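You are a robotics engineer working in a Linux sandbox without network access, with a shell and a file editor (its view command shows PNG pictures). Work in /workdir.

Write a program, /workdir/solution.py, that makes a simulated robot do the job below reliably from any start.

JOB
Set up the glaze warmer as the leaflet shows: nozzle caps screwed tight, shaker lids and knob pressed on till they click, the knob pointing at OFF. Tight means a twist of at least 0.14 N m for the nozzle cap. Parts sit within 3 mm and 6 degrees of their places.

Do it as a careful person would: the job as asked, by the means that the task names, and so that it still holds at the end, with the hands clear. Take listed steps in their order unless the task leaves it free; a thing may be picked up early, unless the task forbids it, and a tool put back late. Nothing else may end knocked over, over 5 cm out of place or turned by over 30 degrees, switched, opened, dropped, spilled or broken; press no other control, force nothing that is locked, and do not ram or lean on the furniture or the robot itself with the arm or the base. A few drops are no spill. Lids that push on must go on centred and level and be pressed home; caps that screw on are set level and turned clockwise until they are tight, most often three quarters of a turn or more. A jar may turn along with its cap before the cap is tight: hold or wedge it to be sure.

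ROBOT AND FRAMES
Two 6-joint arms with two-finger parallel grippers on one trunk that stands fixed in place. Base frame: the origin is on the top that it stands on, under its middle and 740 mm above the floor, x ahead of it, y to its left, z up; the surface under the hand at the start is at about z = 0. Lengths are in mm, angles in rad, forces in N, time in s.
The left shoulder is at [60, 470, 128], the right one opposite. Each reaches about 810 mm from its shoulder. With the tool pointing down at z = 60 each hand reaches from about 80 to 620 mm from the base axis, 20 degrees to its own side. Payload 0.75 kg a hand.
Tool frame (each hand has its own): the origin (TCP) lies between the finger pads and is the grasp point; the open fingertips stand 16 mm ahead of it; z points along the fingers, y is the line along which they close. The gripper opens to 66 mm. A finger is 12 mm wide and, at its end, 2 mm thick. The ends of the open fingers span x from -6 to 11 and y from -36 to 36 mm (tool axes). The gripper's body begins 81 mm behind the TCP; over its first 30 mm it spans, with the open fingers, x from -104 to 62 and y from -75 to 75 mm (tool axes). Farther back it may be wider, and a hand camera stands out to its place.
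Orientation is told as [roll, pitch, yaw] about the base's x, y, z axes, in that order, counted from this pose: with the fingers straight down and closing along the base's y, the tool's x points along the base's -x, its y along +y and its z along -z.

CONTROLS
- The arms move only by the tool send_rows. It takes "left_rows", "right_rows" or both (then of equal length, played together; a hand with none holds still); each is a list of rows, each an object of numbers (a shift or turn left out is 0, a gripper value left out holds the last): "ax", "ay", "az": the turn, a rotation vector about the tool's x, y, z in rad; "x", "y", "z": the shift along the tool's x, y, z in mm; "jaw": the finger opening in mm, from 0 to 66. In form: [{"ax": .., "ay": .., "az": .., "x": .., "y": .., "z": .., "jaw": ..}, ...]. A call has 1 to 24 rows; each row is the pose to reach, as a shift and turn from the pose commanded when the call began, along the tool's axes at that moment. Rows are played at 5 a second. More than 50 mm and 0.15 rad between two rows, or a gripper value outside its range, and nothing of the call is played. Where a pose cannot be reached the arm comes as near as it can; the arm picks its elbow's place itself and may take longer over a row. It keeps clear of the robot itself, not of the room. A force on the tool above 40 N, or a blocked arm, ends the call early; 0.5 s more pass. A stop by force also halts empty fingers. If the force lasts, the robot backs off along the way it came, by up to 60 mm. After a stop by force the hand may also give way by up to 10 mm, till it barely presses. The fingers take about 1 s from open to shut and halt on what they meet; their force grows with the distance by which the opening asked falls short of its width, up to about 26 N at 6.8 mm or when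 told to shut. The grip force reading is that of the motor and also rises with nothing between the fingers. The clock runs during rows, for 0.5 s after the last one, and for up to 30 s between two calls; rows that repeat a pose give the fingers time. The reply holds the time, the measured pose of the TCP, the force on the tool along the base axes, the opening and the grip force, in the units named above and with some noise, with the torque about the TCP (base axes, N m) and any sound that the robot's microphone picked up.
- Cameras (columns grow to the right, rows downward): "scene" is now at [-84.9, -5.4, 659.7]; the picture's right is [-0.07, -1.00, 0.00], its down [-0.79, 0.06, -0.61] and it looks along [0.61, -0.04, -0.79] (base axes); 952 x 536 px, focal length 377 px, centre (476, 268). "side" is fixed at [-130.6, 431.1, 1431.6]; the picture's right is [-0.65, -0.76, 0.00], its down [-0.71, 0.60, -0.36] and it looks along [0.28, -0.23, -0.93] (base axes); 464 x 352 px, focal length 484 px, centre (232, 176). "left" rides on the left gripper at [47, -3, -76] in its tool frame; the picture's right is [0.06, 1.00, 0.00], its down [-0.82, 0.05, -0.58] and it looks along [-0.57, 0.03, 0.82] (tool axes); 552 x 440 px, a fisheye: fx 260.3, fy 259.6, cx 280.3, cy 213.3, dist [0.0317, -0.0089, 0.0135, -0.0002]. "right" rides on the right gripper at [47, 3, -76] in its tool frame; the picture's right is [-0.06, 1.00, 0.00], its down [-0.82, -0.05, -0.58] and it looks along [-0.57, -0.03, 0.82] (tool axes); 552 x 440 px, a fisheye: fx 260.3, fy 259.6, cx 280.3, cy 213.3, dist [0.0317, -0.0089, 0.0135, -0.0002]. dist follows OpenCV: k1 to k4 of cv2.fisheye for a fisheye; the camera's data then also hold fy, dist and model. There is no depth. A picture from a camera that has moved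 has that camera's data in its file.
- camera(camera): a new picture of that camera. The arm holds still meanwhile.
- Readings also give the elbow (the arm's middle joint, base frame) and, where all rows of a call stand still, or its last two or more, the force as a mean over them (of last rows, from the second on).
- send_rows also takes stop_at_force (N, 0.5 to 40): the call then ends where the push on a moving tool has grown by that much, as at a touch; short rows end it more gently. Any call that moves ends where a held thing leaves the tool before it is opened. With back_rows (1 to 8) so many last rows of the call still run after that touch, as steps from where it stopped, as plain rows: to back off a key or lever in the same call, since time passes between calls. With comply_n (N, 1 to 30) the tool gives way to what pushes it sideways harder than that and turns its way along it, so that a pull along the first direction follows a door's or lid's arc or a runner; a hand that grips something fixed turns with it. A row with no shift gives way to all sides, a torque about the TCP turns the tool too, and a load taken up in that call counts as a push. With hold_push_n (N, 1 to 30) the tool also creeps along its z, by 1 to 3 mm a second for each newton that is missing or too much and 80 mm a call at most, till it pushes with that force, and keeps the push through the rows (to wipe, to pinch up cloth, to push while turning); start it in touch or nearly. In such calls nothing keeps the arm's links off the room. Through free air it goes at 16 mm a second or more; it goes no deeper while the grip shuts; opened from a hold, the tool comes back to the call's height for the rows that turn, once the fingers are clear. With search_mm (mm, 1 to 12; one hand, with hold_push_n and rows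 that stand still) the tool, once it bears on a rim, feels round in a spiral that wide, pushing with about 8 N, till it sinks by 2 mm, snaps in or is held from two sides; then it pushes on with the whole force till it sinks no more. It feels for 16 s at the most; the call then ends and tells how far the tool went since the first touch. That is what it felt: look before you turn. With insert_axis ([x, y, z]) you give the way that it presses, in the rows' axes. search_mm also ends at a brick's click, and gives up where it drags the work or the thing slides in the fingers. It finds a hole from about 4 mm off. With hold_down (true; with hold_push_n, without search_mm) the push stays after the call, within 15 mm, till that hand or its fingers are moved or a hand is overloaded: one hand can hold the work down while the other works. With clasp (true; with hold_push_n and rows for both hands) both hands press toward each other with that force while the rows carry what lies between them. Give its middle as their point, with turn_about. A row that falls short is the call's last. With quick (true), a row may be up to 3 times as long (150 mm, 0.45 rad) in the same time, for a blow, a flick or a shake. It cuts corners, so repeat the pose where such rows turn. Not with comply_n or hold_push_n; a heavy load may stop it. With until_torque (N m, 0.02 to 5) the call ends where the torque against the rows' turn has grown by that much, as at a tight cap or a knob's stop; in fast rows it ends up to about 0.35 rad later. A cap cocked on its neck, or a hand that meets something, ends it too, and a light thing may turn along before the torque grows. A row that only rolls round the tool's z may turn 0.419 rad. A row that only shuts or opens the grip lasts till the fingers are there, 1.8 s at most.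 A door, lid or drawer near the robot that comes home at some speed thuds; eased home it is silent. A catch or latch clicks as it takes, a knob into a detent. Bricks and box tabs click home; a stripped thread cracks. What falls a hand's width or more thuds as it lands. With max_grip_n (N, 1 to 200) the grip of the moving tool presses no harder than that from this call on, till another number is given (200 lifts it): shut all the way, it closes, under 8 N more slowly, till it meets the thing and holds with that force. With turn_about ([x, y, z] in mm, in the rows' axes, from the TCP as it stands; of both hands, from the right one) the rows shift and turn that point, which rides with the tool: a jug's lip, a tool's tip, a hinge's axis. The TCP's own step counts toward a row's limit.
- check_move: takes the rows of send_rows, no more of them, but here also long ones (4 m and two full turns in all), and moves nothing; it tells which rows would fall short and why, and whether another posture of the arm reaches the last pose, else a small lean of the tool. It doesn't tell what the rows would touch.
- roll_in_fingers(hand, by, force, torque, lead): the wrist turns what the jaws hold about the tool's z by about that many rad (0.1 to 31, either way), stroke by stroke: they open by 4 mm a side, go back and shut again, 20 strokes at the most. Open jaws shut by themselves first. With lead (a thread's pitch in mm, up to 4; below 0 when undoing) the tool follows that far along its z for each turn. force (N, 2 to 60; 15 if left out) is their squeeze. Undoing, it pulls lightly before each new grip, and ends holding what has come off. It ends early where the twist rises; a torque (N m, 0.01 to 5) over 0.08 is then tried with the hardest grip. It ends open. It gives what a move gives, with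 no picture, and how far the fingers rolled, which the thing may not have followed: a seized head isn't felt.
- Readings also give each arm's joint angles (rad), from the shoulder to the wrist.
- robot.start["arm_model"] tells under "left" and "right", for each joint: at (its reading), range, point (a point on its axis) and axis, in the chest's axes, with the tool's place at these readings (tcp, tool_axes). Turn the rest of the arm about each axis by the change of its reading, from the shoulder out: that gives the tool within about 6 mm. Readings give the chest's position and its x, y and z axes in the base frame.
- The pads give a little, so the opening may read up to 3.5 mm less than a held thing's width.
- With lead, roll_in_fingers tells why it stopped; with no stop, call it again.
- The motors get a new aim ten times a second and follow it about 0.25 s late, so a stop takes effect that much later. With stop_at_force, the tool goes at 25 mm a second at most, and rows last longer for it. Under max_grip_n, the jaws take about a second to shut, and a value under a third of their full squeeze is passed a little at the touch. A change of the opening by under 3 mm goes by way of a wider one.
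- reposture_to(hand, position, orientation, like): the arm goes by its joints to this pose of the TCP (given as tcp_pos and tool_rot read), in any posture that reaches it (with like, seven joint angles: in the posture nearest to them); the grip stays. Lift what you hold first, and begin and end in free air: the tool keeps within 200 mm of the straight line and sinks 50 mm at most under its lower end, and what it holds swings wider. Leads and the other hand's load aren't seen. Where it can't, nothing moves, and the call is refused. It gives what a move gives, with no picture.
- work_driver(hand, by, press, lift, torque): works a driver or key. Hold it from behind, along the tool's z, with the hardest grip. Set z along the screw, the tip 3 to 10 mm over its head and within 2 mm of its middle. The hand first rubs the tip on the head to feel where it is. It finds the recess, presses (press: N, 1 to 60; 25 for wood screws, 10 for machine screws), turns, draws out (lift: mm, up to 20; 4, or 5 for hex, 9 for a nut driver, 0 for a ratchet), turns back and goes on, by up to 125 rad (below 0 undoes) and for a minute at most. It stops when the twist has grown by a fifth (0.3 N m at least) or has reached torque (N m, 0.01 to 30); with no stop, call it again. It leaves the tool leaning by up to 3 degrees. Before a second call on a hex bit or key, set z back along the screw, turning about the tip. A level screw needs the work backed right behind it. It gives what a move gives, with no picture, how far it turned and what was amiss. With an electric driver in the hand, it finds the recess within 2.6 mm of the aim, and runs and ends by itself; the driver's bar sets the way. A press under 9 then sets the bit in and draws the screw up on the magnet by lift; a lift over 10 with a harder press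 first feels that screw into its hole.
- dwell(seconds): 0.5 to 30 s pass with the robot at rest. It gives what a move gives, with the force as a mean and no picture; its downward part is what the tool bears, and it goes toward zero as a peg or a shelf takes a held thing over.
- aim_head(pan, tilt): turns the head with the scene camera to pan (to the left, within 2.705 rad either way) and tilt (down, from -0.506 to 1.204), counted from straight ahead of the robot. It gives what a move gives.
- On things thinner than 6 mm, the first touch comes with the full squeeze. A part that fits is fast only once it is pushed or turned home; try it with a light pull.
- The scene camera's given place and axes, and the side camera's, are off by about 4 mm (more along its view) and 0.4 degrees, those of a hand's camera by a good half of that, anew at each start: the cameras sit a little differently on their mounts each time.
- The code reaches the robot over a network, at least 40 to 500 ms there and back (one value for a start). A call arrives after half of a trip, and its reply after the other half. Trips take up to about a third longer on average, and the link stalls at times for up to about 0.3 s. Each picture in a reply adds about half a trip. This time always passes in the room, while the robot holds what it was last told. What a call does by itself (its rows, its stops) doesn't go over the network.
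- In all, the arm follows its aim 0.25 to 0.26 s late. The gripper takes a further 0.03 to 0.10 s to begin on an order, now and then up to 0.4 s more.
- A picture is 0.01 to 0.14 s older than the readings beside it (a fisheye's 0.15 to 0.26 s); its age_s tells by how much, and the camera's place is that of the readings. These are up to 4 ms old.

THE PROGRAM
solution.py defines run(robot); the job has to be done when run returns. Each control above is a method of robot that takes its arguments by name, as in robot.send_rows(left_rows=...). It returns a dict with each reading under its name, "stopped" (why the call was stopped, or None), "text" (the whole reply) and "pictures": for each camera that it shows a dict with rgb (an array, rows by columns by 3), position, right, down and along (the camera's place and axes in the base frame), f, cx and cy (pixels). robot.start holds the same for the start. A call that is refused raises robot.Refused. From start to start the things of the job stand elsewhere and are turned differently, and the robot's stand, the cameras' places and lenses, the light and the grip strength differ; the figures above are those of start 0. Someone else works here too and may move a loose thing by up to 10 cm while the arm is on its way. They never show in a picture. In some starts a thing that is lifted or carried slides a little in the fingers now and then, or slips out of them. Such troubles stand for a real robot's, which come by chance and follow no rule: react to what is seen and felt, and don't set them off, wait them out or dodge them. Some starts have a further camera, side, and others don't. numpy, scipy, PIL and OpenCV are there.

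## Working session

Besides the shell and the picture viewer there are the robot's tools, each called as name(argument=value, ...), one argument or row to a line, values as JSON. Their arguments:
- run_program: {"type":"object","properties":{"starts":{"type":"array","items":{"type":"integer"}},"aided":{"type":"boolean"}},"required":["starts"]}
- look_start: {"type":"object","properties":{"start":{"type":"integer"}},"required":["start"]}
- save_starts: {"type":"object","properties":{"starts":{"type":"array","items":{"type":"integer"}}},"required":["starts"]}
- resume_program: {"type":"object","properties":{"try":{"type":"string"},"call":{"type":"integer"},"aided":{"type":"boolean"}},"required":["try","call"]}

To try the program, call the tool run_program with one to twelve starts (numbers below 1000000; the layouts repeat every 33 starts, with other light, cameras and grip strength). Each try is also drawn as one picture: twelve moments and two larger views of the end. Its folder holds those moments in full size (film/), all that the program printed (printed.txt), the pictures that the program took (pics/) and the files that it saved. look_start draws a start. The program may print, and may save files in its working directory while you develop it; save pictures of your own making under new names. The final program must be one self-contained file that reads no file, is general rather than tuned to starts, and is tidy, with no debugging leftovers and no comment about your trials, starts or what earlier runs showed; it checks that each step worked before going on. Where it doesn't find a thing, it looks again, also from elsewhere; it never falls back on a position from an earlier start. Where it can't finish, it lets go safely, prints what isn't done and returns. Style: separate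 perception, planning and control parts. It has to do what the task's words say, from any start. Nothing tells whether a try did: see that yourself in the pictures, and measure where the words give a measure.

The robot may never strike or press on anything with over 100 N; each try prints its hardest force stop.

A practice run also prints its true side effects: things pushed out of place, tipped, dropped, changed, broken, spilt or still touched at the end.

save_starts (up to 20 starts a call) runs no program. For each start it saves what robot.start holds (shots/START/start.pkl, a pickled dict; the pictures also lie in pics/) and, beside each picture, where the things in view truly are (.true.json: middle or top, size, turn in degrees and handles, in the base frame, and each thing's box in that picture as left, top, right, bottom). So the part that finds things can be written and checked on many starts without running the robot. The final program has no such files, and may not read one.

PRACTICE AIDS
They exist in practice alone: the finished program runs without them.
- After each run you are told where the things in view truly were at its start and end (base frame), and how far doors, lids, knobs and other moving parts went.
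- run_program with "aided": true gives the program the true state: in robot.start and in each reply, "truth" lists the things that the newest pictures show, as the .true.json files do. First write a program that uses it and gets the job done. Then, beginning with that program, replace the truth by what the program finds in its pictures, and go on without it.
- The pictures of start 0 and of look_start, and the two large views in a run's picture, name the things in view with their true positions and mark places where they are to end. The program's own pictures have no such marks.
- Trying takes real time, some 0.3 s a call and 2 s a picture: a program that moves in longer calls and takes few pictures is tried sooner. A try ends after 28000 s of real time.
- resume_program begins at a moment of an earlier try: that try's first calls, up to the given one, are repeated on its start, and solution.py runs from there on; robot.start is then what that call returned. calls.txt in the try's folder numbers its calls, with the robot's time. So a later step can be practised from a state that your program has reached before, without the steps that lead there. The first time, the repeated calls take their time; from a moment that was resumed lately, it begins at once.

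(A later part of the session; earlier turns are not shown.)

```bash
cd /workdir && cat src/g_plan.py
```

```text
# ======================================================================================
# Planning: clearance, grips, stop-overs and routes
# ======================================================================================

class Cloud:
    """Points on a moving shape, in clusters so that far ones can be skipped."""

    def __init__(self, points, count):
        seeds = farthest_apart(points, count)
        groups = [points[cdist(points, seeds).argmin(1) == k] for k in range(len(seeds))]
        self.points = np.array([np.resize(group, (max(map(len, groups)), 3)) for group in groups], np.float32)
        self.middles = (self.points.min(1) + self.points.max(1)) / 2
        self.radii = length(self.points - self.middles[:, None]).max(1)


@functools.cache
def finger_cloud(gap):
    tip, root = FINGER_SOLIDS
    points = np.r_[tip.corners, tip.points[tip.points[:, 2] > -36], farthest_apart(root.points, 30)] + Y * gap / 2
    return Cloud(np.r_[points, points * [1, -1, 1]], 12)


@functools.cache
def load_cloud(kind):
    return Cloud(kind.outside, 6)


GRIPPER_CLOUD = Cloud(np.vstack([box_points(box, 17) for box in GRIPPER_BOXES]), 24)
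FAR = 25.0


class Room:
    """Tells how far one arm and its load keep from everything else, up to FAR.  With `alone`, the other
    arm is taken to be parked."""

    def __init__(self, world, hand, without=(), alone=False):
        self.hand, other = hand, world.other(hand)
        posture = PARKED if alone else other.joints
        self.obstacles = [(world.warmer.pose, box) for box in ROOM_BOUNDS]
        self.obstacles += [(thing.pose, box) for thing in (world.warmer, world.leaflet, *world.standing())
                           if thing not in without for box in thing.kind.bounds]
        self.obstacles += [(other.tool_at(posture), (*box, 0)) for box in (*GRIPPER_BOXES, (-28, 28, -58, 58, -82, 16))]
        self.obstacles += [(pose(position=middle), (-radius, radius) * 3 + (radius,))
                           for middle, radius in zip(other.link_balls(posture)[8:], other.LINK_RADII[8:])]
        posts = sorted([*ROBOT_POSTS, MAST], key=lambda post: post[1] * hand.chain.shoulder[1])
        self.obstacles += [(np.eye(4), (x - r, x + r, y - r, y + r, 0, top, r)) for x, y, r, top in posts]
        self.own_foot = sum(post[1] * hand.chain.shoulder[1] > 0 for post in posts)

    def gaps(self, cloud, poses):
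        """The distance of a cloud from each obstacle (columns) for each pose (rows)."""
        result = np.full((len(poses), len(self.obstacles)), FAR)
        middles = carry(poses, cloud.middles)
        for column, (frame, box) in enumerate(self.obstacles):
            back = inverse(frame)
            rows, groups = np.nonzero(box_distance(carry(back, middles), box) < cloud.radii + FAR)
            if len(rows):
                points = carry((back @ poses[rows]).astype(np.float32), cloud.points[groups])
                np.minimum.at(result[:, column], rows, box_distance(points, np.float32(box)).min(1))
        return result

    def body_gap(self, tools, joints):
        """The least distance of the gripper's body and of the arm, for each pose."""
        balls = self.hand.link_balls(joints)
        links = [(box_distance(carry(inverse(frame), balls), box) - self.hand.LINK_RADII).min(1)
                 for frame, box in self.obstacles[:-self.own_foot]]
        return np.minimum(np.min(links, axis=0), self.gaps(GRIPPER_CLOUD, tools).min(1))

    def foot_gap(self, joints, opening):
        """How far the gripper is from being kept off the arm's own foot, in each posture and on its way up."""
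        chain = self.hand.chain
        balls, foot = (np.r_[half, half * [1, -1, 1, 1]]
                       for half in (np.r_[FINGER_BALLS + [0, opening / 2, 0, 0], BODY_BALLS], FOOT_BALLS))
        apart = (carry(chain.forward(joints), balls[:, :3]) - chain.shoulder * [1, 1, 0])[..., None, :] - foot[:, :3]
        return (length(np.maximum(apart, [-np.inf, -np.inf, 0])) - balls[:, 3:] - foot[:, 3]).min((-1, -2))

    def least_gap(self, joints, opening):
        """The least distance of the whole arm and its load, for each posture."""
        hand, tools = self.hand, self.hand.tool_at(joints)
        least = np.min([self.body_gap(tools, joints), self.foot_gap(joints, opening),
                        self.gaps(finger_cloud(round(opening)), tools).min(1)], axis=0)
        return np.minimum(least, self.gaps(load_cloud(hand.load.kind), tools @ hand.hold).min(1)) if hand.load else least


def within_reach(hand, tool, pivot=PINCH):
    """Joint angles for a tool pose; where it is out of reach, the tool leans outward about `pivot`."""
    point = carry(tool, pivot)
    sideways = unit(cross(point - hand.chain.shoulder, Z))
    leans = turn(np.outer(np.linspace(0, 1, 40) ** 1.6 * 1.2, sideways))
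    joints = hand.joints_for(pose(leans, point - leans @ point) @ tool)
    if abs(joints[0, 5]) > 2.5:
        joints[:, 5] = joints[0, 5] + wrapped(joints[:, 5] - joints[0, 5])
    slack = hand.chain.slack(joints * [1, 1, 1, 1, 1, 0])
    return np.clip(joints[np.minimum(slack, 0).argmax()], hand.chain.LOW, hand.chain.HIGH)


def straight(hand, start, end, pivot=PINCH):
    """Postures that take the tool from one pose to another, with `pivot` on a straight line."""
    start, end = (tool @ pose(position=pivot) for tool in (start, end))
    twist = twist_between(start, end)
    count = int(max(length(twist[3:]) / 12, length(twist[:3]) / 0.15)) + 1
    path = np.array([within_reach(hand, twisted(start, twist * k / count) @ pose(position=-pivot), pivot)
                     for k in range(count + 1)])
    path[:, 5] = np.clip(np.unwrap(path[:, 5]), hand.chain.LOW[5], hand.chain.HIGH[5])
    return path


def finely(path, step=0.04):
    return np.vstack([path[:1]] + [np.linspace(a, b, int(abs((b - a) * [1, 1, 1, 0.6, 0.6, 0.3]).max() / step) + 2)[1:]
                                   for a, b in zip(path, path[1:])])


PARKED = np.array([0.0, -0.45, 1.55, 0.0, 1.75, 0.0])
# Shoulder, elbow, forearm roll and wrist pitch for swinging the arm round: held high, and drawn in.
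RAISED, TUCKED = [-0.1, 1.2, 0, 1.85], [-0.75, 1.9, 0, 1.75]


def swung(shape, start, end):
    """Postures between two others in which the arm swings round in this shape."""
    return [np.r_[joints[0], shape, (start[5] + end[5]) / 2] for joints in (start, end)]


def aside(waist, start, end):
    """Postures between two others that swing the arm aside and turn the wrist there."""
    return [np.r_[waist, joints[1:]] for joints in (start, end)]


DETOURS = [lambda start, end: [], *(functools.partial(swung, shape) for shape in (RAISED, TUCKED)),
           *(functools.partial(aside, waist) for waist in (0.2, 0.6))]


def rising(hand, joints, slant):
    """Postures that lift the tool from this one in steps of 12 mm: straight up at first, and then, if the
    arm is folded, at a slant away from its shoulder."""
    tool = hand.tool_at(joints)
    outward = slant * (joints[2] > 1.8) * unit((tool[:3, 3] - hand.chain.shoulder) * [1, 1, 0])
    path = np.array([within_reach(hand, shifted(tool, height * Z + max(height - 24, 0) * outward))
                     for height in np.arange(0, max(350 - tool[2, 3], 1), 12)])
    path[:, 5] = np.clip(np.unwrap(path[:, 5]) - path[0, 5] + joints[5], hand.chain.LOW[5], hand.chain.HIGH[5])
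    return np.r_[[joints], path[1:]]


def route(world, hand, goal, opening):
    """A path of postures to the goal that keeps as low as is safe, or None if all would hit something."""
    room, ends = Room(world, hand), np.array([hand.joints, goal])
    levels, best, least_lack = hand.tool_at(ends)[:, 2, 3], None, np.inf
    at_ends = np.maximum(room.least_gap(ends, opening), [-np.inf, 0])
    lifts = [[rising(hand, end, slant) for end in ends] for slant in (0, 0.4)]
    for detour, rises, height in itertools.product(DETOURS, lifts, range(min(int(levels.min()), 340), 370, 30)):
        up, down = (rise[:1 + max(int((height - level) / 12), 0)] for rise, level in zip(rises, levels))
        path = finely(np.array([*up, *detour(up[-1], down[-1]), *down[::-1]]))
        places, gaps = hand.chain.forward(path)[:, :3, 3], room.least_gap(path, opening)
        wanted = np.min([gap - 3 + 0.3 * np.maximum(length(places - place) - 10, 0)
                         for gap, place in zip(at_ends, places[[0, -1]])], axis=0)
        lack = (np.minimum(wanted, 20) - gaps).max()
        if lack < least_lack - 1 and (gaps > np.minimum(wanted - 5, 2)).all():
            best, least_lack = path, lack
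        if least_lack <= 0:
            break
    return best


def viewpoint(world, hand, target, distance):
    """A free posture in which a hand's camera has the target well above the fingertips, or None."""
    room, offset = Room(world, hand), (target - hand.chain.shoulder) * [1, 1, 0]
    sight = hand.mount[:3, 3] + distance * unit([-0.2, 0, 1])
    for lean in np.clip((length(offset) - 200) / 448, -0.3, 0.3) + np.array([0, -0.2, 0.2, -0.4, -0.6]):
        rotation = about(2, heading(offset)) @ about(1, -lean) @ DOWN
        joints = within_reach(hand, pose(rotation, target - rotation @ sight), sight)
        wrist = hand.chain.links(joints)[2][-1]
        if (wrist - hand.chain.shoulder) @ unit(offset) > 70 and room.least_gap(joints[None], FULL_GAP)[0] > 20:
            return joints
    return None


def stand_off(room, tool, distance):
    """The tool's pose drawn back along its fingers, by `distance` or as far as there is room."""
    poses = tool @ pose(position=np.outer([1, 0.75, 0.5], -distance * Z))
    joints = np.array([within_reach(room.hand, drawn) for drawn in poses])
    return poses[np.minimum(room.body_gap(room.hand.tool_at(joints), joints), 10).argmax()]


def best_opening(room, tool, width):
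    """How wide the fingers had best open round a part, between its neighbours."""
    joints = within_reach(room.hand, tool)

    def cost(gap):
        return crowding(room.gaps(finger_cloud(round(gap)), tool[None]), 8, np.inf).sum() \
            + 3 * crowding(room.foot_gap(joints, gap), 16, np.inf) - 0.1 * gap

    return min((min(width + extra, FULL_GAP) for extra in (22, 16, 12, 9)), key=cost)


def turning(hand, tool, centre, angle, sink=0.0):
    """Postures that turn the tool clockwise about the upright through `centre`, by `angle` or as far as
    the joints go, and the angle that they cover."""
    shares = np.linspace(0, 1, int(abs(angle) / 0.08) + 2)
    path = hand.joints_for(np.array([shifted(turned_about(tool, -angle * share * Z, centre), -sink * share * Z)
                                     for share in shares]))
    path[:, 5] = np.unwrap(np.r_[hand.joints[5], path[:, 5]])[1:]
    slack = hand.chain.slack(path)
    count = np.argmax(np.r_[slack < min(slack[0], 0.03) - 0.01, True])
    return np.clip(path[:count], hand.chain.LOW, hand.chain.HIGH), angle * shares[count - 1]


def screwing_grip(world, cap):
    """The hand, and its grip on a seated cap, that turn the cap farthest in one stroke."""
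    options = []
    for hand in world.hands:
        room = Room(world, hand, without=[cap], alone=True)
        for grip in grips(*CAP_GRIP, (0,), (0, 4, 8, 12, 18)):
            tools = pose(about(2, -0.1 * np.arange(126)), cap.pose[:3, 3]) @ grip.pose
            joints = hand.joints_for(tools, 1)
            free = (hand.chain.slack(joints) > 0.12) & (room.least_gap(joints, grip.width + 14) > 2)
            blocked = np.flatnonzero(np.r_[True, ~free, True])
            first, count = blocked[np.diff(blocked).argmax()], np.diff(blocked).max() - 1
            if count:
                merit = 0.1 * count + 2 * joints[first, 2] + 6 * tilt_of(grip.pose)
                options.append((merit, hand, Grip(inverse(cap.pose) @ tools[first], grip.width, 0)))
    return max(options, key=lambda option: option[0], default=(0, None, None))[1:]


@dataclass(eq=False)
class Stop:
    """A pose at which a part is taken or left.  It is let go in the pose `arrival` if that differs,
    and comes straight down over the last `depth`.  Fingers that come at it with a `cant` tip it
    square to their pads as they shut."""
    pose: np.ndarray
    arrival: np.ndarray = None
    depth: float = 6.0
    cost: float = 0.0
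    strictness: float = 1.0
    cant: float = 0.0

    def tools(self, grip_poses, taking):
        canted = turned_about(np.eye(4), self.cant * X, PINCH)
        return (self.pose if taking or self.arrival is None else self.arrival) @ grip_poses @ canted


@dataclass(eq=False)
class Transfer:
    """One hand takes a part with a grip and leaves it at `stop`, with the tool at `release`."""
    hand: Hand
    grip: Grip
    stop: Stop
    release: np.ndarray
    cost: float


class Planner:
    """Finds the cheapest way of getting a part to its seat, if need be by setting it down on the way
    to stand it up or to pass it to the other hand."""
    STOP_COST = 5.0

    def __init__(self, world, part, whim=0.0):
        """With `whim`, the grips' costs are blurred by up to so much, so that another plan gets its turn."""
        self.world, self.part, self.kind = world, part, part.kind
        holders = [hand for hand in world.hands if hand.load is part]
        choices = [Grip(inverse(hand.hold), hand.gap + 1.5, 0) for hand in holders] or self.kind.grips
        self.rooms = [Room(world, hand, without=[part], alone=True) for hand in holders or world.hands]
        self.grips = self.kind.spins[:, None] @ np.array([grip.pose for grip in choices])
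        self.widths, costs = np.array([(grip.width, grip.cost) for grip in choices]).T
        self.penalties = costs / 2 + whim * RANDOM.random(self.grips.shape[:2])

    def grip_costs(self, room, stops, taking):
        """The cost of each grip at each stop, indexed by stop, spin and grip."""
        hand = room.hand
        tools = np.array([stop.tools(self.grips, taking) for stop in stops])
        costs = np.full(tools.shape[:3], np.inf)
        index = np.array(np.nonzero((tools[..., 2, 2] < -0.45) & (abs(tools[..., 2, 1]) < 0.55)))
        index = index[:, hand.chain.slack(hand.chain.solve(tools[tuple(index)])) > -0.4]
        tools = tools[tuple(index)]
        if not len(tools):
            return costs
        depth = np.array([stop.depth for stop in stops])[index[0]]
        joints, above = hand.joints_for(tools, 1), hand.joints_for(shifted(tools, np.outer(depth + 4, Z)), 1)
        slack = np.minimum(hand.chain.slack(joints), hand.chain.slack(above))
        keep = (slack > 0.02) & (abs(joints[:, 5]) < 2.7)
        index, tools, joints, slack = index[:, keep], tools[keep], joints[keep], slack[keep]
        strictness = np.array([stop.strictness for stop in stops])[index[0]]
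        lean, stretch = np.arccos(-tools[:, 2, 2].clip(-1, 1)), np.maximum(1.1 - joints[:, 2], 0)
        total = strictness * ((lean / 0.6) ** 2 + 3 * stretch ** 2) + (tools[:, 2, 1] / 0.25) ** 2 \
            + 4 * np.maximum(1 - slack / 0.35, 0) ** 2 + 0.05 * joints[:, 5] ** 2 + 0.3 * joints[:, 3] ** 2
        total += crowding(room.body_gap(tools, joints) - 2, 14)
        for width in np.unique(self.widths):
            same = np.flatnonzero((self.widths[index[2]] == width) & np.isfinite(total))
            opening = round(min(width + 9, FULL_GAP))
            total[same] += crowding(room.gaps(finger_cloud(opening), tools[same]), 8, 5).sum(1) \
                + 3 * crowding(room.foot_gap(joints[same], opening), 16, 3)
        costs[tuple(index)] = total
        return costs + self.penalties

    def spots(self, count):
        """Level places with room all round, spread over the table, with a cost for each."""
        places = lattice(np.arange(110, 520, 20), np.arange(-520, 521, 20), [0])
        rim = (self.kind.radius * 0.6 + 14) * about(2, np.arange(8) * np.pi / 4)[:, 0]
        ground = self.world.ground(places[:, None] + rim)
        places[:, 2] = ground[:, 0]
        places = places[(np.ptp(ground, axis=1) == 0) & (ground[:, 0] <= BOARD_TOP)]
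        free = np.min([box_distance(carry(inverse(frame), places * [1, 1, 0] + 15 * Z), box)
                       for frame, box in self.rooms[0].obstacles if frame is not self.world.warmer.pose or box[5] > BOARD_TOP], axis=0)
        free -= self.kind.radius * 0.6
        spots = []
        while len(spots) < count and free.max() > 22:
            best = (np.minimum(free, 60) - 0.04 * abs(places[:, 1])).argmax()
            spots.append((places[best], 3 * max(1 - free[best] / 60, 0)))
            free[length(places - places[best]) < 75] = -1e3
        return spots

    def stopovers(self, thorough):
        """Poses in which the part can be set down on the way: upright, and if `thorough` also lying."""
        kind, stops = self.kind, []
        for place, cost in self.spots(14):
            for rest in kind.rests[:2 if thorough and not kind.squat else 1]:
                turns = 8 if rest[2, 2] < 0.99 else max(12 // kind.folds, 1)
                for rotation in about(2, np.arange(turns) * np.pi / (4 if rest[2, 2] < 0.99 else 6)) @ rest:
                    stops.append(Stop(self.world.lowered(kind, pose(rotation, place - rotation @ kind.centre)), cost=cost))
            if thorough and kind.squat:
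                for upright, axis in itertools.product(stops[-turns::2], about(2, np.arange(6) * np.pi / 3)[:, 0]):
                    arrival = self.world.lowered(kind, turned_about(upright.pose, axis * 35 * DEG, place))
                    stops.append(Stop(upright.pose, arrival, cost=cost + 2))
        return self._fitting(stops)

    def _fitting(self, stops):
        """Those stops at which the whole part is over level ground and clear of other things."""
        poses = np.reshape([stop.pose for stop in stops], (-1, 4, 4))
        outline = carry(poses, self.kind.centre + 1.1 * (self.kind.outside - self.kind.centre))
        clear = self.rooms[0].gaps(load_cloud(self.kind), shifted(poses, 12 * Z)).min(1) > 10
        return list(itertools.compress(stops, clear & (np.ptp(self.world.ground(outline), axis=1) == 0)))

    def transfer(self, goal):
        """The first transfer of the best sequence, or None if there is none."""
        best, starts = None, [Stop(squared(self.part), cost=60 * cant ** 2, cant=cant) for cant in (0, 0.25, -0.25, 0.42, -0.42)]
        for depth in range(3):
            if best is None or best.cost > depth * self.STOP_COST + 3:
                stops = self.stopovers(thorough=depth > 1) if depth else []
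                best = self._cheapest(starts, stops, goal) or best
        return best

    def onward(self, goal=None):
        """The transfer for a part that is already held: to the goal if that is easy, else to the table."""
        transfer = goal and self._easiest([goal])
        if transfer and transfer.cost < 3 * self.STOP_COST:
            return transfer
        hanging = about(2, np.arange(4) * np.pi / 2) @ DOWN @ self.rooms[0].hand.hold[:3, :3]
        stops = self.stopovers(thorough=True)
        stops += self._fitting([Stop(self.world.lowered(self.kind, pose(rotation, place - rotation @ self.kind.centre)), cost=cost + 20)
                                for place, cost in self.spots(14) for rotation in hanging])
        return self._easiest(stops) or transfer

    def _easiest(self, stops):
        costs = self.grip_costs(self.rooms[0], stops, False)[..., 0] + [[stop.cost] for stop in stops]
        if not np.isfinite(costs.min()):
            return None
        target, spin = np.unravel_index(costs.argmin(), costs.shape)
        left = stops[target].tools(self.grips[spin, 0], False)
        return Transfer(self.rooms[0].hand, Grip(self.grips[0, 0], self.widths[0], 0), stops[target], left, costs.min())

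    def _cheapest(self, starts, stopovers, goal):
        ends, count = [*stopovers, goal], len(starts)
        taking = np.array([self.grip_costs(room, starts + stopovers, True) for room in self.rooms])
        leaving = np.array([self.grip_costs(room, ends, False) for room in self.rooms])
        legs = taking.min(2)[:, :, None] + leaving.min(2)[:, None]
        tolls = np.array([stop.cost + self.STOP_COST for stop in stopovers] + [0])
        onward = np.r_[np.full(len(stopovers), np.inf), 0]
        for _ in range(2):
            onward[:-1] = (legs[:, count:].min((0, 3)) + tolls + onward).min(1)
        totals = legs[:, :count] + (tolls + onward + [[start.cost] for start in starts])[..., None]
        if not np.isfinite(totals.min()):
            return None
        side, start, end, grip = np.unravel_index(totals.argmin(), totals.shape)
        taken = starts[start].tools(self.grips[taking[side, start, :, grip].argmin(), grip], True)
        left = ends[end].tools(self.grips[leaving[side, end, :, grip].argmin(), grip], False)
        #D if start: note(' cant', self.kind.name, starts[start].cant)
        return Transfer(self.world.hands[side], Grip(inverse(self.part.pose) @ taken, self.widths[grip], 0), ends[end], left, totals.min())


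def crowding(gaps, comfortable, brush=0.0):
    """The cost of coming so close; an overlap by up to `brush` just nudges a thing aside."""
    return np.where(gaps > -brush, 4 * np.maximum(1 - gaps / comfortable, 0) ** 2 + 3 * np.maximum(-gaps, 0), np.inf)


def squared(part):
    """A part's pose; a round one is spun about its axis till its y axis is level."""
    return part.pose @ pose(about(2, heading(-part.pose[2]))) if part.kind.folds == ROUND else part.pose


# ======================================================================================
# Planning: the leaflet's steps
# ======================================================================================

@dataclass(eq=False)
class Gate:
    """An opening that a part's foot meets `height` above its seat and is tried into by `stroke`.  A long
    part is slanted `along` and `across` itself so that one edge or corner goes in first; it is pushed
    against the walls and then levelled.  If its middle is `guided` already, it is turned instead of
    shifted across."""
    height: float
    stroke: float
    along: float = 0.0
    across: float = 0.0
    guided: bool = False

    def way_in(self, kind, seated, shoulder):
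        """The part's poses from just above the opening into it."""
        slants, halves = np.array([self.along, self.across]), kind.bounds[0, [1, 3]]
        sides = np.sign(slants) * np.sign((shoulder - seated[:3, 3]) @ seated[:3, :2])

        def at(shares, up, outward):
            """The pose with these shares of the slants, and the lowest corner so far up and outward."""
            slopes, shift = slants * shares, sides * outward
            yaw = self.guided * sides[0] * shift[1] / halves[0]
            return seated @ pose(about(2, yaw) @ turn(cross(Z, np.r_[sides * slopes, 0])),
                                 (shift[0], 0 if self.guided else shift[1], self.height + slopes @ halves + up))

        if not slants.any():
            return [at(0, 6, 0), at(0, -self.stroke, 0)]
        dip = -1.3 * (slants * halves)[slants > 0].min()
        way = [at(1, 6, -3), at(1, dip, -3), at(1, dip, 1.5)]
        if self.along:
            return way + [at((1, 0), dip, (2, 1)), at(0, -self.stroke, (1.5, 0))]
        return way + [at(0, -self.stroke, 0)]


@dataclass(eq=False)
class Seat:
    """Where a part belongs: at `offset` in its host's frame.  `part` is the one that has been seen to
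    sit there; it is `fast` once it has clicked or is tight.  A cap has been `turned` and has `sunk` so far."""
    label: str
    kind: Kind
    host: Thing
    offset: np.ndarray
    gates: list
    part: Thing = None
    fast: bool = False
    turned: float = 0.0
    sunk: float = 0.0
    tries: int = 0

    @property
    def done(self):
        return self.part is not None and (self.fast or self.kind not in (CAP, *PRESSED))

    @property
    def depth(self):
        return self.gates[0].height

    @property
    def pose(self):
        entry = self.host.pose @ shifted(self.offset, self.depth * Z)
        return pose(about(2, heading(entry[:3, 0])), entry[:3, 3] - self.depth * Z)

    @property
    def home(self):
        return shifted(self.pose, -self.sunk * Z)

    def stop(self):
        return Stop(self.pose, depth=self.depth, strictness=1 if self.kind is THERMOMETER else 4)

    def nearest(self, place):
        return nearest_spin(self.kind, self.pose, place)

    def foot_heights(self, place):
        """How far the points round the part's foot lie above their places."""
        return carry(place, self.kind.shell[self.kind.shell[:, 2] < 0.5])[:, 2] - self.pose[2, 3]

    def is_past(self, gate, place):
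        """Whether the part's foot is well inside a gate."""
        miss = twist_between(self.nearest(place), place)
        return length(miss[:3]) < 25 * DEG and length(miss[3:5]) < 9 \
            and self.foot_heights(place).max() < gate.height - 2.8


def seats_of(world):
    """The seats in the leaflet's order."""
    part = {thing.kind: thing for thing in world.parts}
    warmer, plate = world.warmer, part[PLATE]
    return [
        Seat("water insert", INSERT, warmer, pose(about(2, -np.pi / 2), (42.1, 0, 34)), [Gate(58, 15, 0.06, 0.17)]),
        Seat("well plate", PLATE, part[INSERT], pose(position=52 * Z), [Gate(34, 12, 0, 0.22), Gate(8.6, 9, 0.055, 0.12, True)]),
        Seat("thermometer", THERMOMETER, plate, pose(position=(88.7, 0, -38)), [Gate(42, 9)]),
        *[Seat(kind.name, kind, plate, pose(position=(x, 0, -48)), [Gate(52, 8)]) for kind, x in zip(BOTTLES, WELLS)],
        *[Seat(f"cap of the {kind.name}", CAP, part[kind], pose(position=111 * Z), [Gate(7, 7)]) for kind in BOTTLES],
        *[Seat(kind.name, kind, warmer, pose(position=ring), [Gate(11, 7)]) for kind, ring in zip(SHAKERS, RINGS)],
        *[Seat(f"lid of the {kind.name}", LID, part[kind], pose(position=52 * Z), [Gate(8, 7)]) for kind in SHAKERS],
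        Seat("heat knob", KNOB, warmer, pose(about(2, np.pi), SHAFT + 2 * Z), [Gate(10, 7)])]
```

```bash
cd /workdir && cat src/i_job.py
```

```text
# ======================================================================================
# Control: handling parts under the hand's camera
# ======================================================================================

class Worker:
    """One arm at work: it gets about, and takes, fits, fastens and leaves parts."""
    TIGHT = 0.2             # N m
    THREAD = 4 * np.pi      # rad
    CAP_SQUEEZE = 21        # N

    def __init__(self, arm, eyes):
        self.arm, self.hand, self.eyes, self.world = arm, arm.hand, eyes, eyes.world

    # ---- getting about

    def travel(self, joints, jaw=None):
        path = route(self.world, self.hand, joints, max(self.hand.gap, jaw or 0))
        if path is None:
            raise Setback(f"the {self.hand.name} arm finds no free way")
        #D note(' route', self.hand.name, 'gap %.1f' % Room(self.world, self.hand).least_gap(path[len(path)//4:1+3*len(path)//4], self.hand.gap).min(), 'top %.0f' % self.hand.chain.forward(path)[:, 2, 3].max())
        self.arm.move(path, jaw=jaw)

    def slide(self, *tools, **options):
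        """Goes through tool poses on straight lines."""
        legs = itertools.pairwise([self.hand.tool, *tools])
        self.arm.move(*(straight(self.hand, start, end)[1:] for start, end in legs), **options)

    def steer(self, tool, pivot, tolerance, tries=3):
        """Brings the tool to a pose from above, till its point `pivot` is within `tolerance` sideways."""
        hand, point = self.hand, pose(position=pivot)
        start, goal = (within_reach(hand, shifted(tool, height * Z), pivot) for height in (6, 0))
        for _ in range(tries):
            miss = twist_between(hand.tool @ point, hand.tool_at(goal) @ point)
            #D note('  steer', miss/UN)
            if length(miss[3:5]) < tolerance and abs(miss[5]) < 1.5 and length(miss[:3]) < 1.5 * DEG * tolerance:
                return
            self.arm.run_up(start, goal)

    def unfold(self):
        """Leaves the starting pose upward and swings out of the head camera's view."""
        waist, *_, wrist = self.hand.joints
        self.arm.move([np.r_[waist, RAISED, wrist], np.r_[0, RAISED, 0], PARKED], jaw=FULL_GAP)

    def park(self):
        if abs(self.hand.joints - PARKED).max() > 0.1:
            self.travel(PARKED)

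    def look(self, focus=()):
        self.eyes.look(self.hand, focus)
        if self.world.warmer.support < 0.3:
            raise Setback("the warmer isn't seen where it was")
        for part in focus:
            if part.seated and part.support < 0.35:
                part.seated = False
                raise Setback(f"the {part.kind.name} isn't seen in its place")

    def views(self, targets, distance):
        """Pictures of those of the targets that this arm can get a view of."""
        pictures = []
        for target in targets:
            joints = viewpoint(self.world, self.hand, target, distance)
            if joints is not None:
                with contextlib.suppress(Setback):
                    self.travel(joints, None if self.hand.load else FULL_GAP)
                    pictures.append(self.eyes.look(self.hand))
        self.park()
        return pictures

    # ---- taking and leaving parts

    def locate(self, part):
        """The part's pose as seen now, which must be near the one expected."""
        expected = part.pose
        self.look([part])
        part.pose = nearest_spin(part.kind, part.pose, expected)
        change = twist_between(expected, part.pose)
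        if not part.known or length(change[:3]) > 15 * DEG or length(change[3:]) > 12:
            raise Setback(f"the {part.kind.name} isn't where it was")
        return part.pose

    def take(self, part, grip, force=200):
        room, tool = Room(self.world, self.hand, without=[part]), part.pose @ grip.pose
        self.travel(within_reach(self.hand, stand_off(room, tool, 65)), best_opening(room, tool, grip.width))
        self.slide(self.locate(part) @ grip.pose @ pose(position=-0.5 * Z), speed=20)
        self.steer(self.locate(part) @ grip.pose, PINCH, 1.5, tries=2)
        self.seize(part, grip.width, force)

    def seize(self, part, width, force=200):
        seen = inverse(self.hand.tool) @ part.pose
        self.arm.grip(0, force)
        #D note(' gap', self.hand.gap, width)
        if not max(width - 5.5, EMPTY_GAP) < self.hand.gap < width + 2.5:
            self.let_go(part, width)
            raise Setback(f"the fingers missed the {part.kind.name}")
        self.hand.take_hold(part, seen)

    def let_go(self, part, width):
        """Opens the fingers round a part and draws them back."""
        room = Room(self.world, self.hand, without=[part])
        self.arm.grip(best_opening(room, self.hand.tool, width))
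        self.hand.load = None
        self.slide(stand_off(room, self.hand.tool, 55), speed=20)

    def bring(self, transfer, height):
        """Carries the load to some height above where it is to be left, and returns that pose."""
        hand, stop = self.hand, transfer.stop
        place = nearest_spin(hand.load.kind, stop.pose if stop.arrival is None else stop.arrival, transfer.release @ hand.hold)
        self.travel(within_reach(hand, shifted(place, height * Z) @ inverse(hand.hold), hand.hold[:3, 3]))
        return place

    def set_down(self, transfer):
        hand, part = self.hand, self.hand.load
        place = self.bring(transfer, 20)
        self.look()
        self.steer(shifted(place, 3 * Z) @ inverse(hand.hold), hand.hold[:3, 3], 2, tries=1)
        self.slide(shifted(hand.tool, (place[2, 3] - 1 - (hand.tool @ hand.hold)[2, 3]) * Z), speed=5, free=False)
        part.pose = self.world.nearest_rest(part.kind, hand.tool @ hand.hold)
        part.doubt = spread([0.1 * DEG, 0.1 * DEG, 3 * DEG], [3, 3, 0.15])
        self.let_go(part, hand.gap)
        self.look([part])

    # ---- putting parts into their seats

    def watch(self, seat):
        """The load's pose as seen now."""
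        hand, before = self.hand, self.hand.seized
        self.look([] if seat.host.kind in (WARMER, INSERT) else [seat.host])
        if hand.load.support < 0.3:
            raise Setback(f"the {seat.kind.name} isn't seen in the fingers")
        if length(twist_between(before, hand.seized)[:3]) > 10 * DEG:
            raise Setback(f"the {seat.kind.name} has slid in the fingers")
        return hand.tool @ hand.hold

    def mount(self, seat, transfer):
        """Puts the load into its seat.  A long part that is partly in goes on from there, at first."""
        like = self.hand.tool @ self.hand.hold
        gates = [gate for gate in seat.gates if seat.kind.squat or seat.tries > 3 or not seat.is_past(gate, like)]
        if gates == seat.gates:
            like = self.bring(transfer, seat.depth + 25)
        self.watch(seat)
        for gate in gates:
            self.enter(seat, gate, like)
        if seat.kind in PRESSED:
            self.press_home(seat)
        elif seat.kind is not CAP:
            self.sink(seat, like)

    def has_lodged(self, seat):
        """Whether the load has clicked on or is so deep in its seat that it had better be let go than pulled at."""
        hand = self.hand
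        deep = not seat.kind.squat and seat.is_past(seat.gates[-1], hand.tool @ hand.hold)
        return deep or self.arm.drives.clicks > 0

    def enter(self, seat, gate, like):
        """Tries the load into an opening, lightly, till it is seen inside.  Each time it aims a little more
        aside, and makes up for how the earlier strokes have strayed."""
        hand, strayed = self.hand, np.zeros(3)
        for attempt in range(8):
            aside = 0.45 * np.sqrt(attempt) * about(2, 2.4 * attempt)[0] - strayed / (attempt + 0.3)
            aim = np.r_[DEG * np.sin(1.9 * attempt) * Z, aside]
            for last in (False, True):
                poses = gate.way_in(seat.kind, twisted(seat.nearest(like), aim), hand.chain.shoulder)
                self.steer(poses[0] @ inverse(hand.hold), hand.hold[:3, 3], 0.7 if gate.across else 0.4, 3 if last else 1)
                reached = (hand.tool @ hand.hold)[:3, 3]
                if last:
                    start = pose(poses[0][:3, :3], np.r_[poses[0][:2, 3], reached[2]])
                    #D note('  aimed', twist_between(hand.tool @ hand.hold, poses[0])/UN)
                    self.slide(*(poses[1:] @ inverse(start) @ hand.tool), speed=10 if gate.across else 5, free=False)
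                place = self.watch(seat)
            heights = seat.foot_heights(place) - gate.height
            #D note(' PECK', seat.label, attempt, '%.1f %.1f' % (heights.min(), heights.max()))
            if seat.is_past(gate, place) or self.arm.drives.clicks > 0:
                return
            if not gate.across:
                strayed[:2] += np.clip(place[:2, 3] - reached[:2], -1.5, 1.5)
            self.slide(shifted(hand.tool, (8 - heights.min()) * Z), speed=8, free=False)
        raise Setback(f"the {seat.kind.name} doesn't go in")

    def sink(self, seat, like):
        """Lowers the load to the bottom of its seat in short steps, easing off where it sticks."""
        hand = self.hand
        for _ in range(3):
            path = straight(hand, hand.tool, shifted(seat.nearest(like), -1.5 * Z) @ inverse(hand.hold))[1:]
            for piece in np.array_split(path, (len(path) + 1) // 2):
                self.arm.move(piece, speed=8, free=False)
                if hand.tool[2, 3] - hand.tool_at(piece[-1])[2, 3] > 5:
                    break
            if seat.foot_heights(self.watch(seat)).max() < 2 + seat.kind.radius / 50:
                return
            self.slide(shifted(hand.tool, 4 * Z), speed=8, free=False)
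        raise Setback(f"the {seat.kind.name} sticks on its way in")

    # ---- fastening

    def press_home(self, seat):
        """Presses the load on, ever harder, till it clicks.  The push is kept, lest the hand pull it off."""
        hand = self.hand
        home = within_reach(hand, shifted(hand.tool, -seat.foot_heights(hand.tool @ hand.hold).mean() * Z))
        for force in (10, 16, 22, 28):
            self.arm.press(home, force)
            #D note(' press', force, self.arm.drives.clicks, seat.foot_heights(hand.tool @ hand.hold).mean().round(1), DEV.last[hand.name + '_force'])
            if self.arm.drives.clicks > 0:
                return
        raise Setback(f"the {seat.label} doesn't click")

    def screw(self, seat):
        """Turns the held cap clockwise till it has run down its thread and binds under two grips in a row.
        If it binds at the very start, it may be cocked and is turned back first."""
        twists, bound_at = [], -np.inf
        for _ in range(28):
            self.watch(seat)
            path, angle = self.round_cap(seat, 1.5)
            if angle < 0.2:
                self.wind_back()
            elif self.binds(seat, path, twists):
                if self.THREAD < seat.turned < bound_at + 1:
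                    #D note(' TIGHT %.2f %.2f' % (seat.turned, self.hand.twist))
                    return
                if seat.turned > np.pi:
                    bound_at = seat.turned
                    self.wind_back(1.5)
                else:
                    path, angle = self.round_cap(seat, -1.5)
                    self.arm.move(path, speed=30, free=False)
                    seat.turned += angle
        raise Setback(f"the {seat.label} doesn't get tight")

    def round_cap(self, seat, angle):
        """Postures that turn the held cap about its bottle's neck, and the angle that they cover."""
        hand, place, cap = self.hand, seat.pose, self.hand.tool @ self.hand.hold
        upright = shifted(nearest_spin(CAP, place, cap), (cap[2, 3] - place[2, 3]) * Z)
        return turning(hand, upright @ inverse(hand.hold), place[:3, 3], angle, sink=1.4 * max(angle, 0))

    def binds(self, seat, path, twists):
        """Turns along a path in short strokes, till the twist exceeds the earlier ones by a tight cap's."""
        hand = self.hand
        for stroke in np.array_split(path[1:], (len(path) + 1) // 3):
            before = hand.tool
            self.arm.move(stroke, speed=30, free=False)
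            seat.turned -= twist_between(before, hand.tool)[2]
            twists.append(hand.twist)
            #D note(' TURN %.2f %.2f gap %.1f h %.1f' % (seat.turned, hand.twist, hand.gap, seat.foot_heights(hand.tool @ hand.hold).mean()))
            if hand.twist > self.TIGHT + np.clip(np.median(twists), 0.06, 0.15):
                return True
        return False

    def wind_back(self, angle=5.6):
        """Opens the fingers, turns the wrist back round the cap, and takes a new grip."""
        hand, cap, width = self.hand, self.hand.load, self.hand.gap + 1
        cap.pose, cap.doubt, cap.seated = hand.tool @ hand.hold, snug(CAP), True
        path, _ = turning(hand, shifted(hand.tool, 2 * Z), cap.pose[:3, 3], -angle)
        self.arm.grip(width + 18)
        hand.load = None
        self.arm.move(path)
        like = hand.tool @ hand.hold
        self.steer(nearest_spin(CAP, self.locate(cap), like) @ inverse(hand.hold), PINCH, 1.0, tries=2)
        self.seize(cap, width, self.CAP_SQUEEZE)


# ======================================================================================
# The job
# ======================================================================================

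class Job:
    """Works through the leaflet's steps."""
    TRIES = 9

    def __init__(self, robot):
        self.world = World(robot.start)
        self.drives = Drives(robot, self.world)
        self.eyes = Eyes(self.drives.call, self.world)
        self.workers = {hand: Worker(arm, self.eyes) for hand, arm in self.drives.arms.items()}
        self.seats = seats_of(self.world)

    def overview(self):
        for worker in self.workers.values():
            worker.park()
        for pan, tilt in ((0.0, 1.02), (0.25, 0.9), (-0.25, 0.9)):
            self.drives.call("aim_head", pan=pan, tilt=tilt)
            picture = self.eyes.overview()
            if picture:
                return picture
        raise Setback("the warmer isn't to be seen")

    def survey(self, scatter=0):
        """Looks over the whole table with all cameras for the parts that are missing or doubtful."""
        pictures = [self.overview()]
        for hand, worker in self.workers.items():
            side = [1, -hand.chain.sense, 1]
            targets = np.r_[carry(self.world.warmer.pose, np.multiply([(-60, 140, 0), (140, 170, 0), (170, 400, 0)], side)),
                            np.multiply([(210, 380, 0)], side)]
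            pictures += worker.views(targets + scatter * RANDOM.normal(size=targets.shape) * [1, 1, 0], 330)
        for part in self.world.standing():
            part.known = part.seated or not part.support < 0.68
        self.eyes.search(pictures, self.world.parts)
        #D for p in self.world.parts: note('found', p.kind.name, p.known, p.centre, '%.0f %.2f' % (tilt_of(p.pose)/DEG, p.support))

    def find(self, kind):
        """A loose part of this kind.  If none is known, it is sought where it was last seen, then everywhere."""
        parts = [part for part in self.world.parts if part.kind is kind and not part.seated]
        if not any(part.known for part in parts):
            place, pictures = parts[0].centre * [1, 1, 0], [self.overview()]
            for hand, worker in self.workers.items():
                if 150 < length(place - hand.chain.shoulder) < 620 and place[0] > 50:
                    pictures += worker.views([place], 280)
            self.eyes.search(pictures, parts, place, 250)
        if not any(part.known for part in parts):
            self.survey(scatter=40)
        part = max(parts, key=lambda part: (self.world.holder(part) is not None, part.known, part.centre[1]))
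        if not part.known:
            raise Setback(f"the {kind.name} isn't to be seen")
        return part

    def inspect(self, seat):
        """Looks whether a part that was last seen at a seat sits in it."""
        middle = carry(seat.pose, seat.kind.centre)
        for part, (hand, worker) in itertools.product(self.world.parts, self.workers.items()):
            near = length((part.centre - middle)[:2]) < 25
            if part.kind is seat.kind and near and not (part.seated or seat.part or self.world.holder(part)):
                joints = viewpoint(self.world, hand, middle, 170 + seat.kind.radius / 2)
                if joints is not None:
                    self.workers[self.world.other(hand)].park()
                    worker.travel(joints, FULL_GAP)
                    self.confirm(hand, seat, part)

    def confirm(self, hand, seat, part):
        """Gives the seat its part if the hand's camera sees it there."""
        part.pose, part.known, part.seated = seat.home, True, True
        seat.part = part if self.eyes.confirm(hand, part) else None
        #D note('SEATED' if seat.part else 'NOT SEATED', seat.label)

    def fetch(self, part, seat):
        """Has a part in one hand so that it can go to the seat, after what stop-overs that takes."""
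        goal = seat.stop()
        for _ in range(5):
            planner, held = Planner(self.world, part, whim=max(seat.tries - 2, 0)), self.world.holder(part)
            transfer = planner.onward(goal) if held else planner.transfer(goal)
            if transfer is None:
                break
            #D note('PLAN', part.kind.name, transfer.hand.name, 'final' if transfer.stop is goal else transfer.stop.pose[:3, 3], 'cost %.1f' % transfer.cost, 'lean %.0f %.0f' % (180-tilt_of(part.pose @ transfer.grip.pose)/DEG, 180-tilt_of(transfer.release)/DEG), part.centre)
            self.workers[self.world.other(transfer.hand)].park()
            if not held:
                self.workers[transfer.hand].take(part, transfer.grip)
            if transfer.stop is goal:
                return transfer
            self.workers[transfer.hand].set_down(transfer)
            if not part.known:
                raise Setback(f"the {part.kind.name} isn't where it was set down")
        raise Setback(f"there is no way to bring the {part.kind.name}")

    def fill(self, seat):
        transfer = self.fetch(self.find(seat.kind), seat)
        worker = self.workers[transfer.hand]
        self.drives.clicks, seat.fast, seat.turned = 0, False, 0.0
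        try:
            worker.mount(seat, transfer)
        except Setback:
            #D note('PRINT in mount', traceback.format_exc().splitlines()[-1][:130])
            if not worker.has_lodged(seat):
                raise
        self.leave(worker, seat)

    def tighten(self, seat):
        hand, grip = screwing_grip(self.world, seat.part)
        if hand is None:
            raise Setback(f"no hand can turn the {seat.label}")
        #D note('PLAN', seat.label, hand.name, 'final', 'cost 0', 'lean %.0f' % (180-tilt_of(grip.pose)/DEG))
        worker = self.workers[hand]
        self.workers[self.world.other(hand)].park()
        worker.take(seat.part, grip, worker.CAP_SQUEEZE)
        try:
            worker.screw(seat)
            seat.fast = True
        finally:
            if hand.load:
                self.leave(worker, seat)

    def leave(self, worker, seat):
        """Lets go of a part in its seat and checks that it sits there."""
        hand, part = worker.hand, worker.hand.load
        if seat.kind is CAP:
            seat.sunk = np.clip(-seat.foot_heights(hand.tool @ hand.hold).mean(), 0, 6)
        part.pose = seat.home
        self.persist(functools.partial(worker.let_go, part, hand.gap), 3)
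        seat.fast |= seat.kind in PRESSED and self.drives.clicks > 0
        self.confirm(hand, seat, part)
        if seat.part is None:
            raise Setback(f"the {seat.label} doesn't sit in its place")

    def complete(self, seat):
        """Takes a seat from whatever state it is in to done."""
        if self.world.warmer.support < 0.3:
            self.survey()
        self.put_down_loads(keep=seat.kind if seat.tries % 4 else None)
        self.inspect(seat)
        if seat.part and seat.kind in PRESSED and not seat.fast:
            seat.part.seated, seat.part = False, None
        if seat.part is None:
            self.fill(seat)
        if seat.kind is CAP and not seat.fast:
            self.tighten(seat)

    def put_down_loads(self, keep=None):
        """Sets down what the hands hold, but for a part of the kind `keep` that is well seen."""
        for hand, worker in self.workers.items():
            if hand.load and (hand.load.kind is not keep or hand.load.support < 0.3):
                transfer = Planner(self.world, hand.load).onward()
                if transfer is None:
                    raise Setback(f"there is no place for the {hand.load.kind.name}")
                self.workers[self.world.other(hand)].park()
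                worker.set_down(transfer)

    def take_stock(self):
        """After a setback: what has left the fingers is missing, and what has left its seat is loose."""
        for hand in self.workers:
            part = hand.load
            if part and hand.gap < EMPTY_GAP:
                part.pose, part.known, hand.load = hand.tool @ hand.hold, False, None
        for seat in self.seats:
            if seat.part and not seat.part.seated:
                seat.part = None

    def persist(self, step, tries=1):
        """Takes a step, again after each setback, and tells whether it got through."""
        for _ in range(tries):
            try:
                step()
                return True
            except Setback as setback:
                print(str(setback)[:110])
                self.take_stock()
        return False

    def next_seat(self):
        """The first seat in the leaflet's order that is still to be done and can be, or None."""
        return next((seat for seat in self.seats if not seat.done and seat.tries < self.TRIES
                     #D and wanted(seat)
                     and (seat.host is self.world.warmer or seat.host.seated)), None)

    def run(self):
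        for worker in self.workers.values():
            self.persist(worker.unfold, 2)
        if self.persist(self.survey, 2):
            for seat in iter(self.next_seat, None):
                seat.tries += 1
                self.persist(functools.partial(self.complete, seat))
        self.persist(self.put_down_loads, 3)
        for worker in self.workers.values():
            self.persist(worker.park, 3)
        undone = [seat.label for seat in self.seats if not seat.done]
        print("Not done: " + ", ".join(undone) if undone else "The glaze warmer is set up.")


def run(robot):
    Job(robot).run()
```

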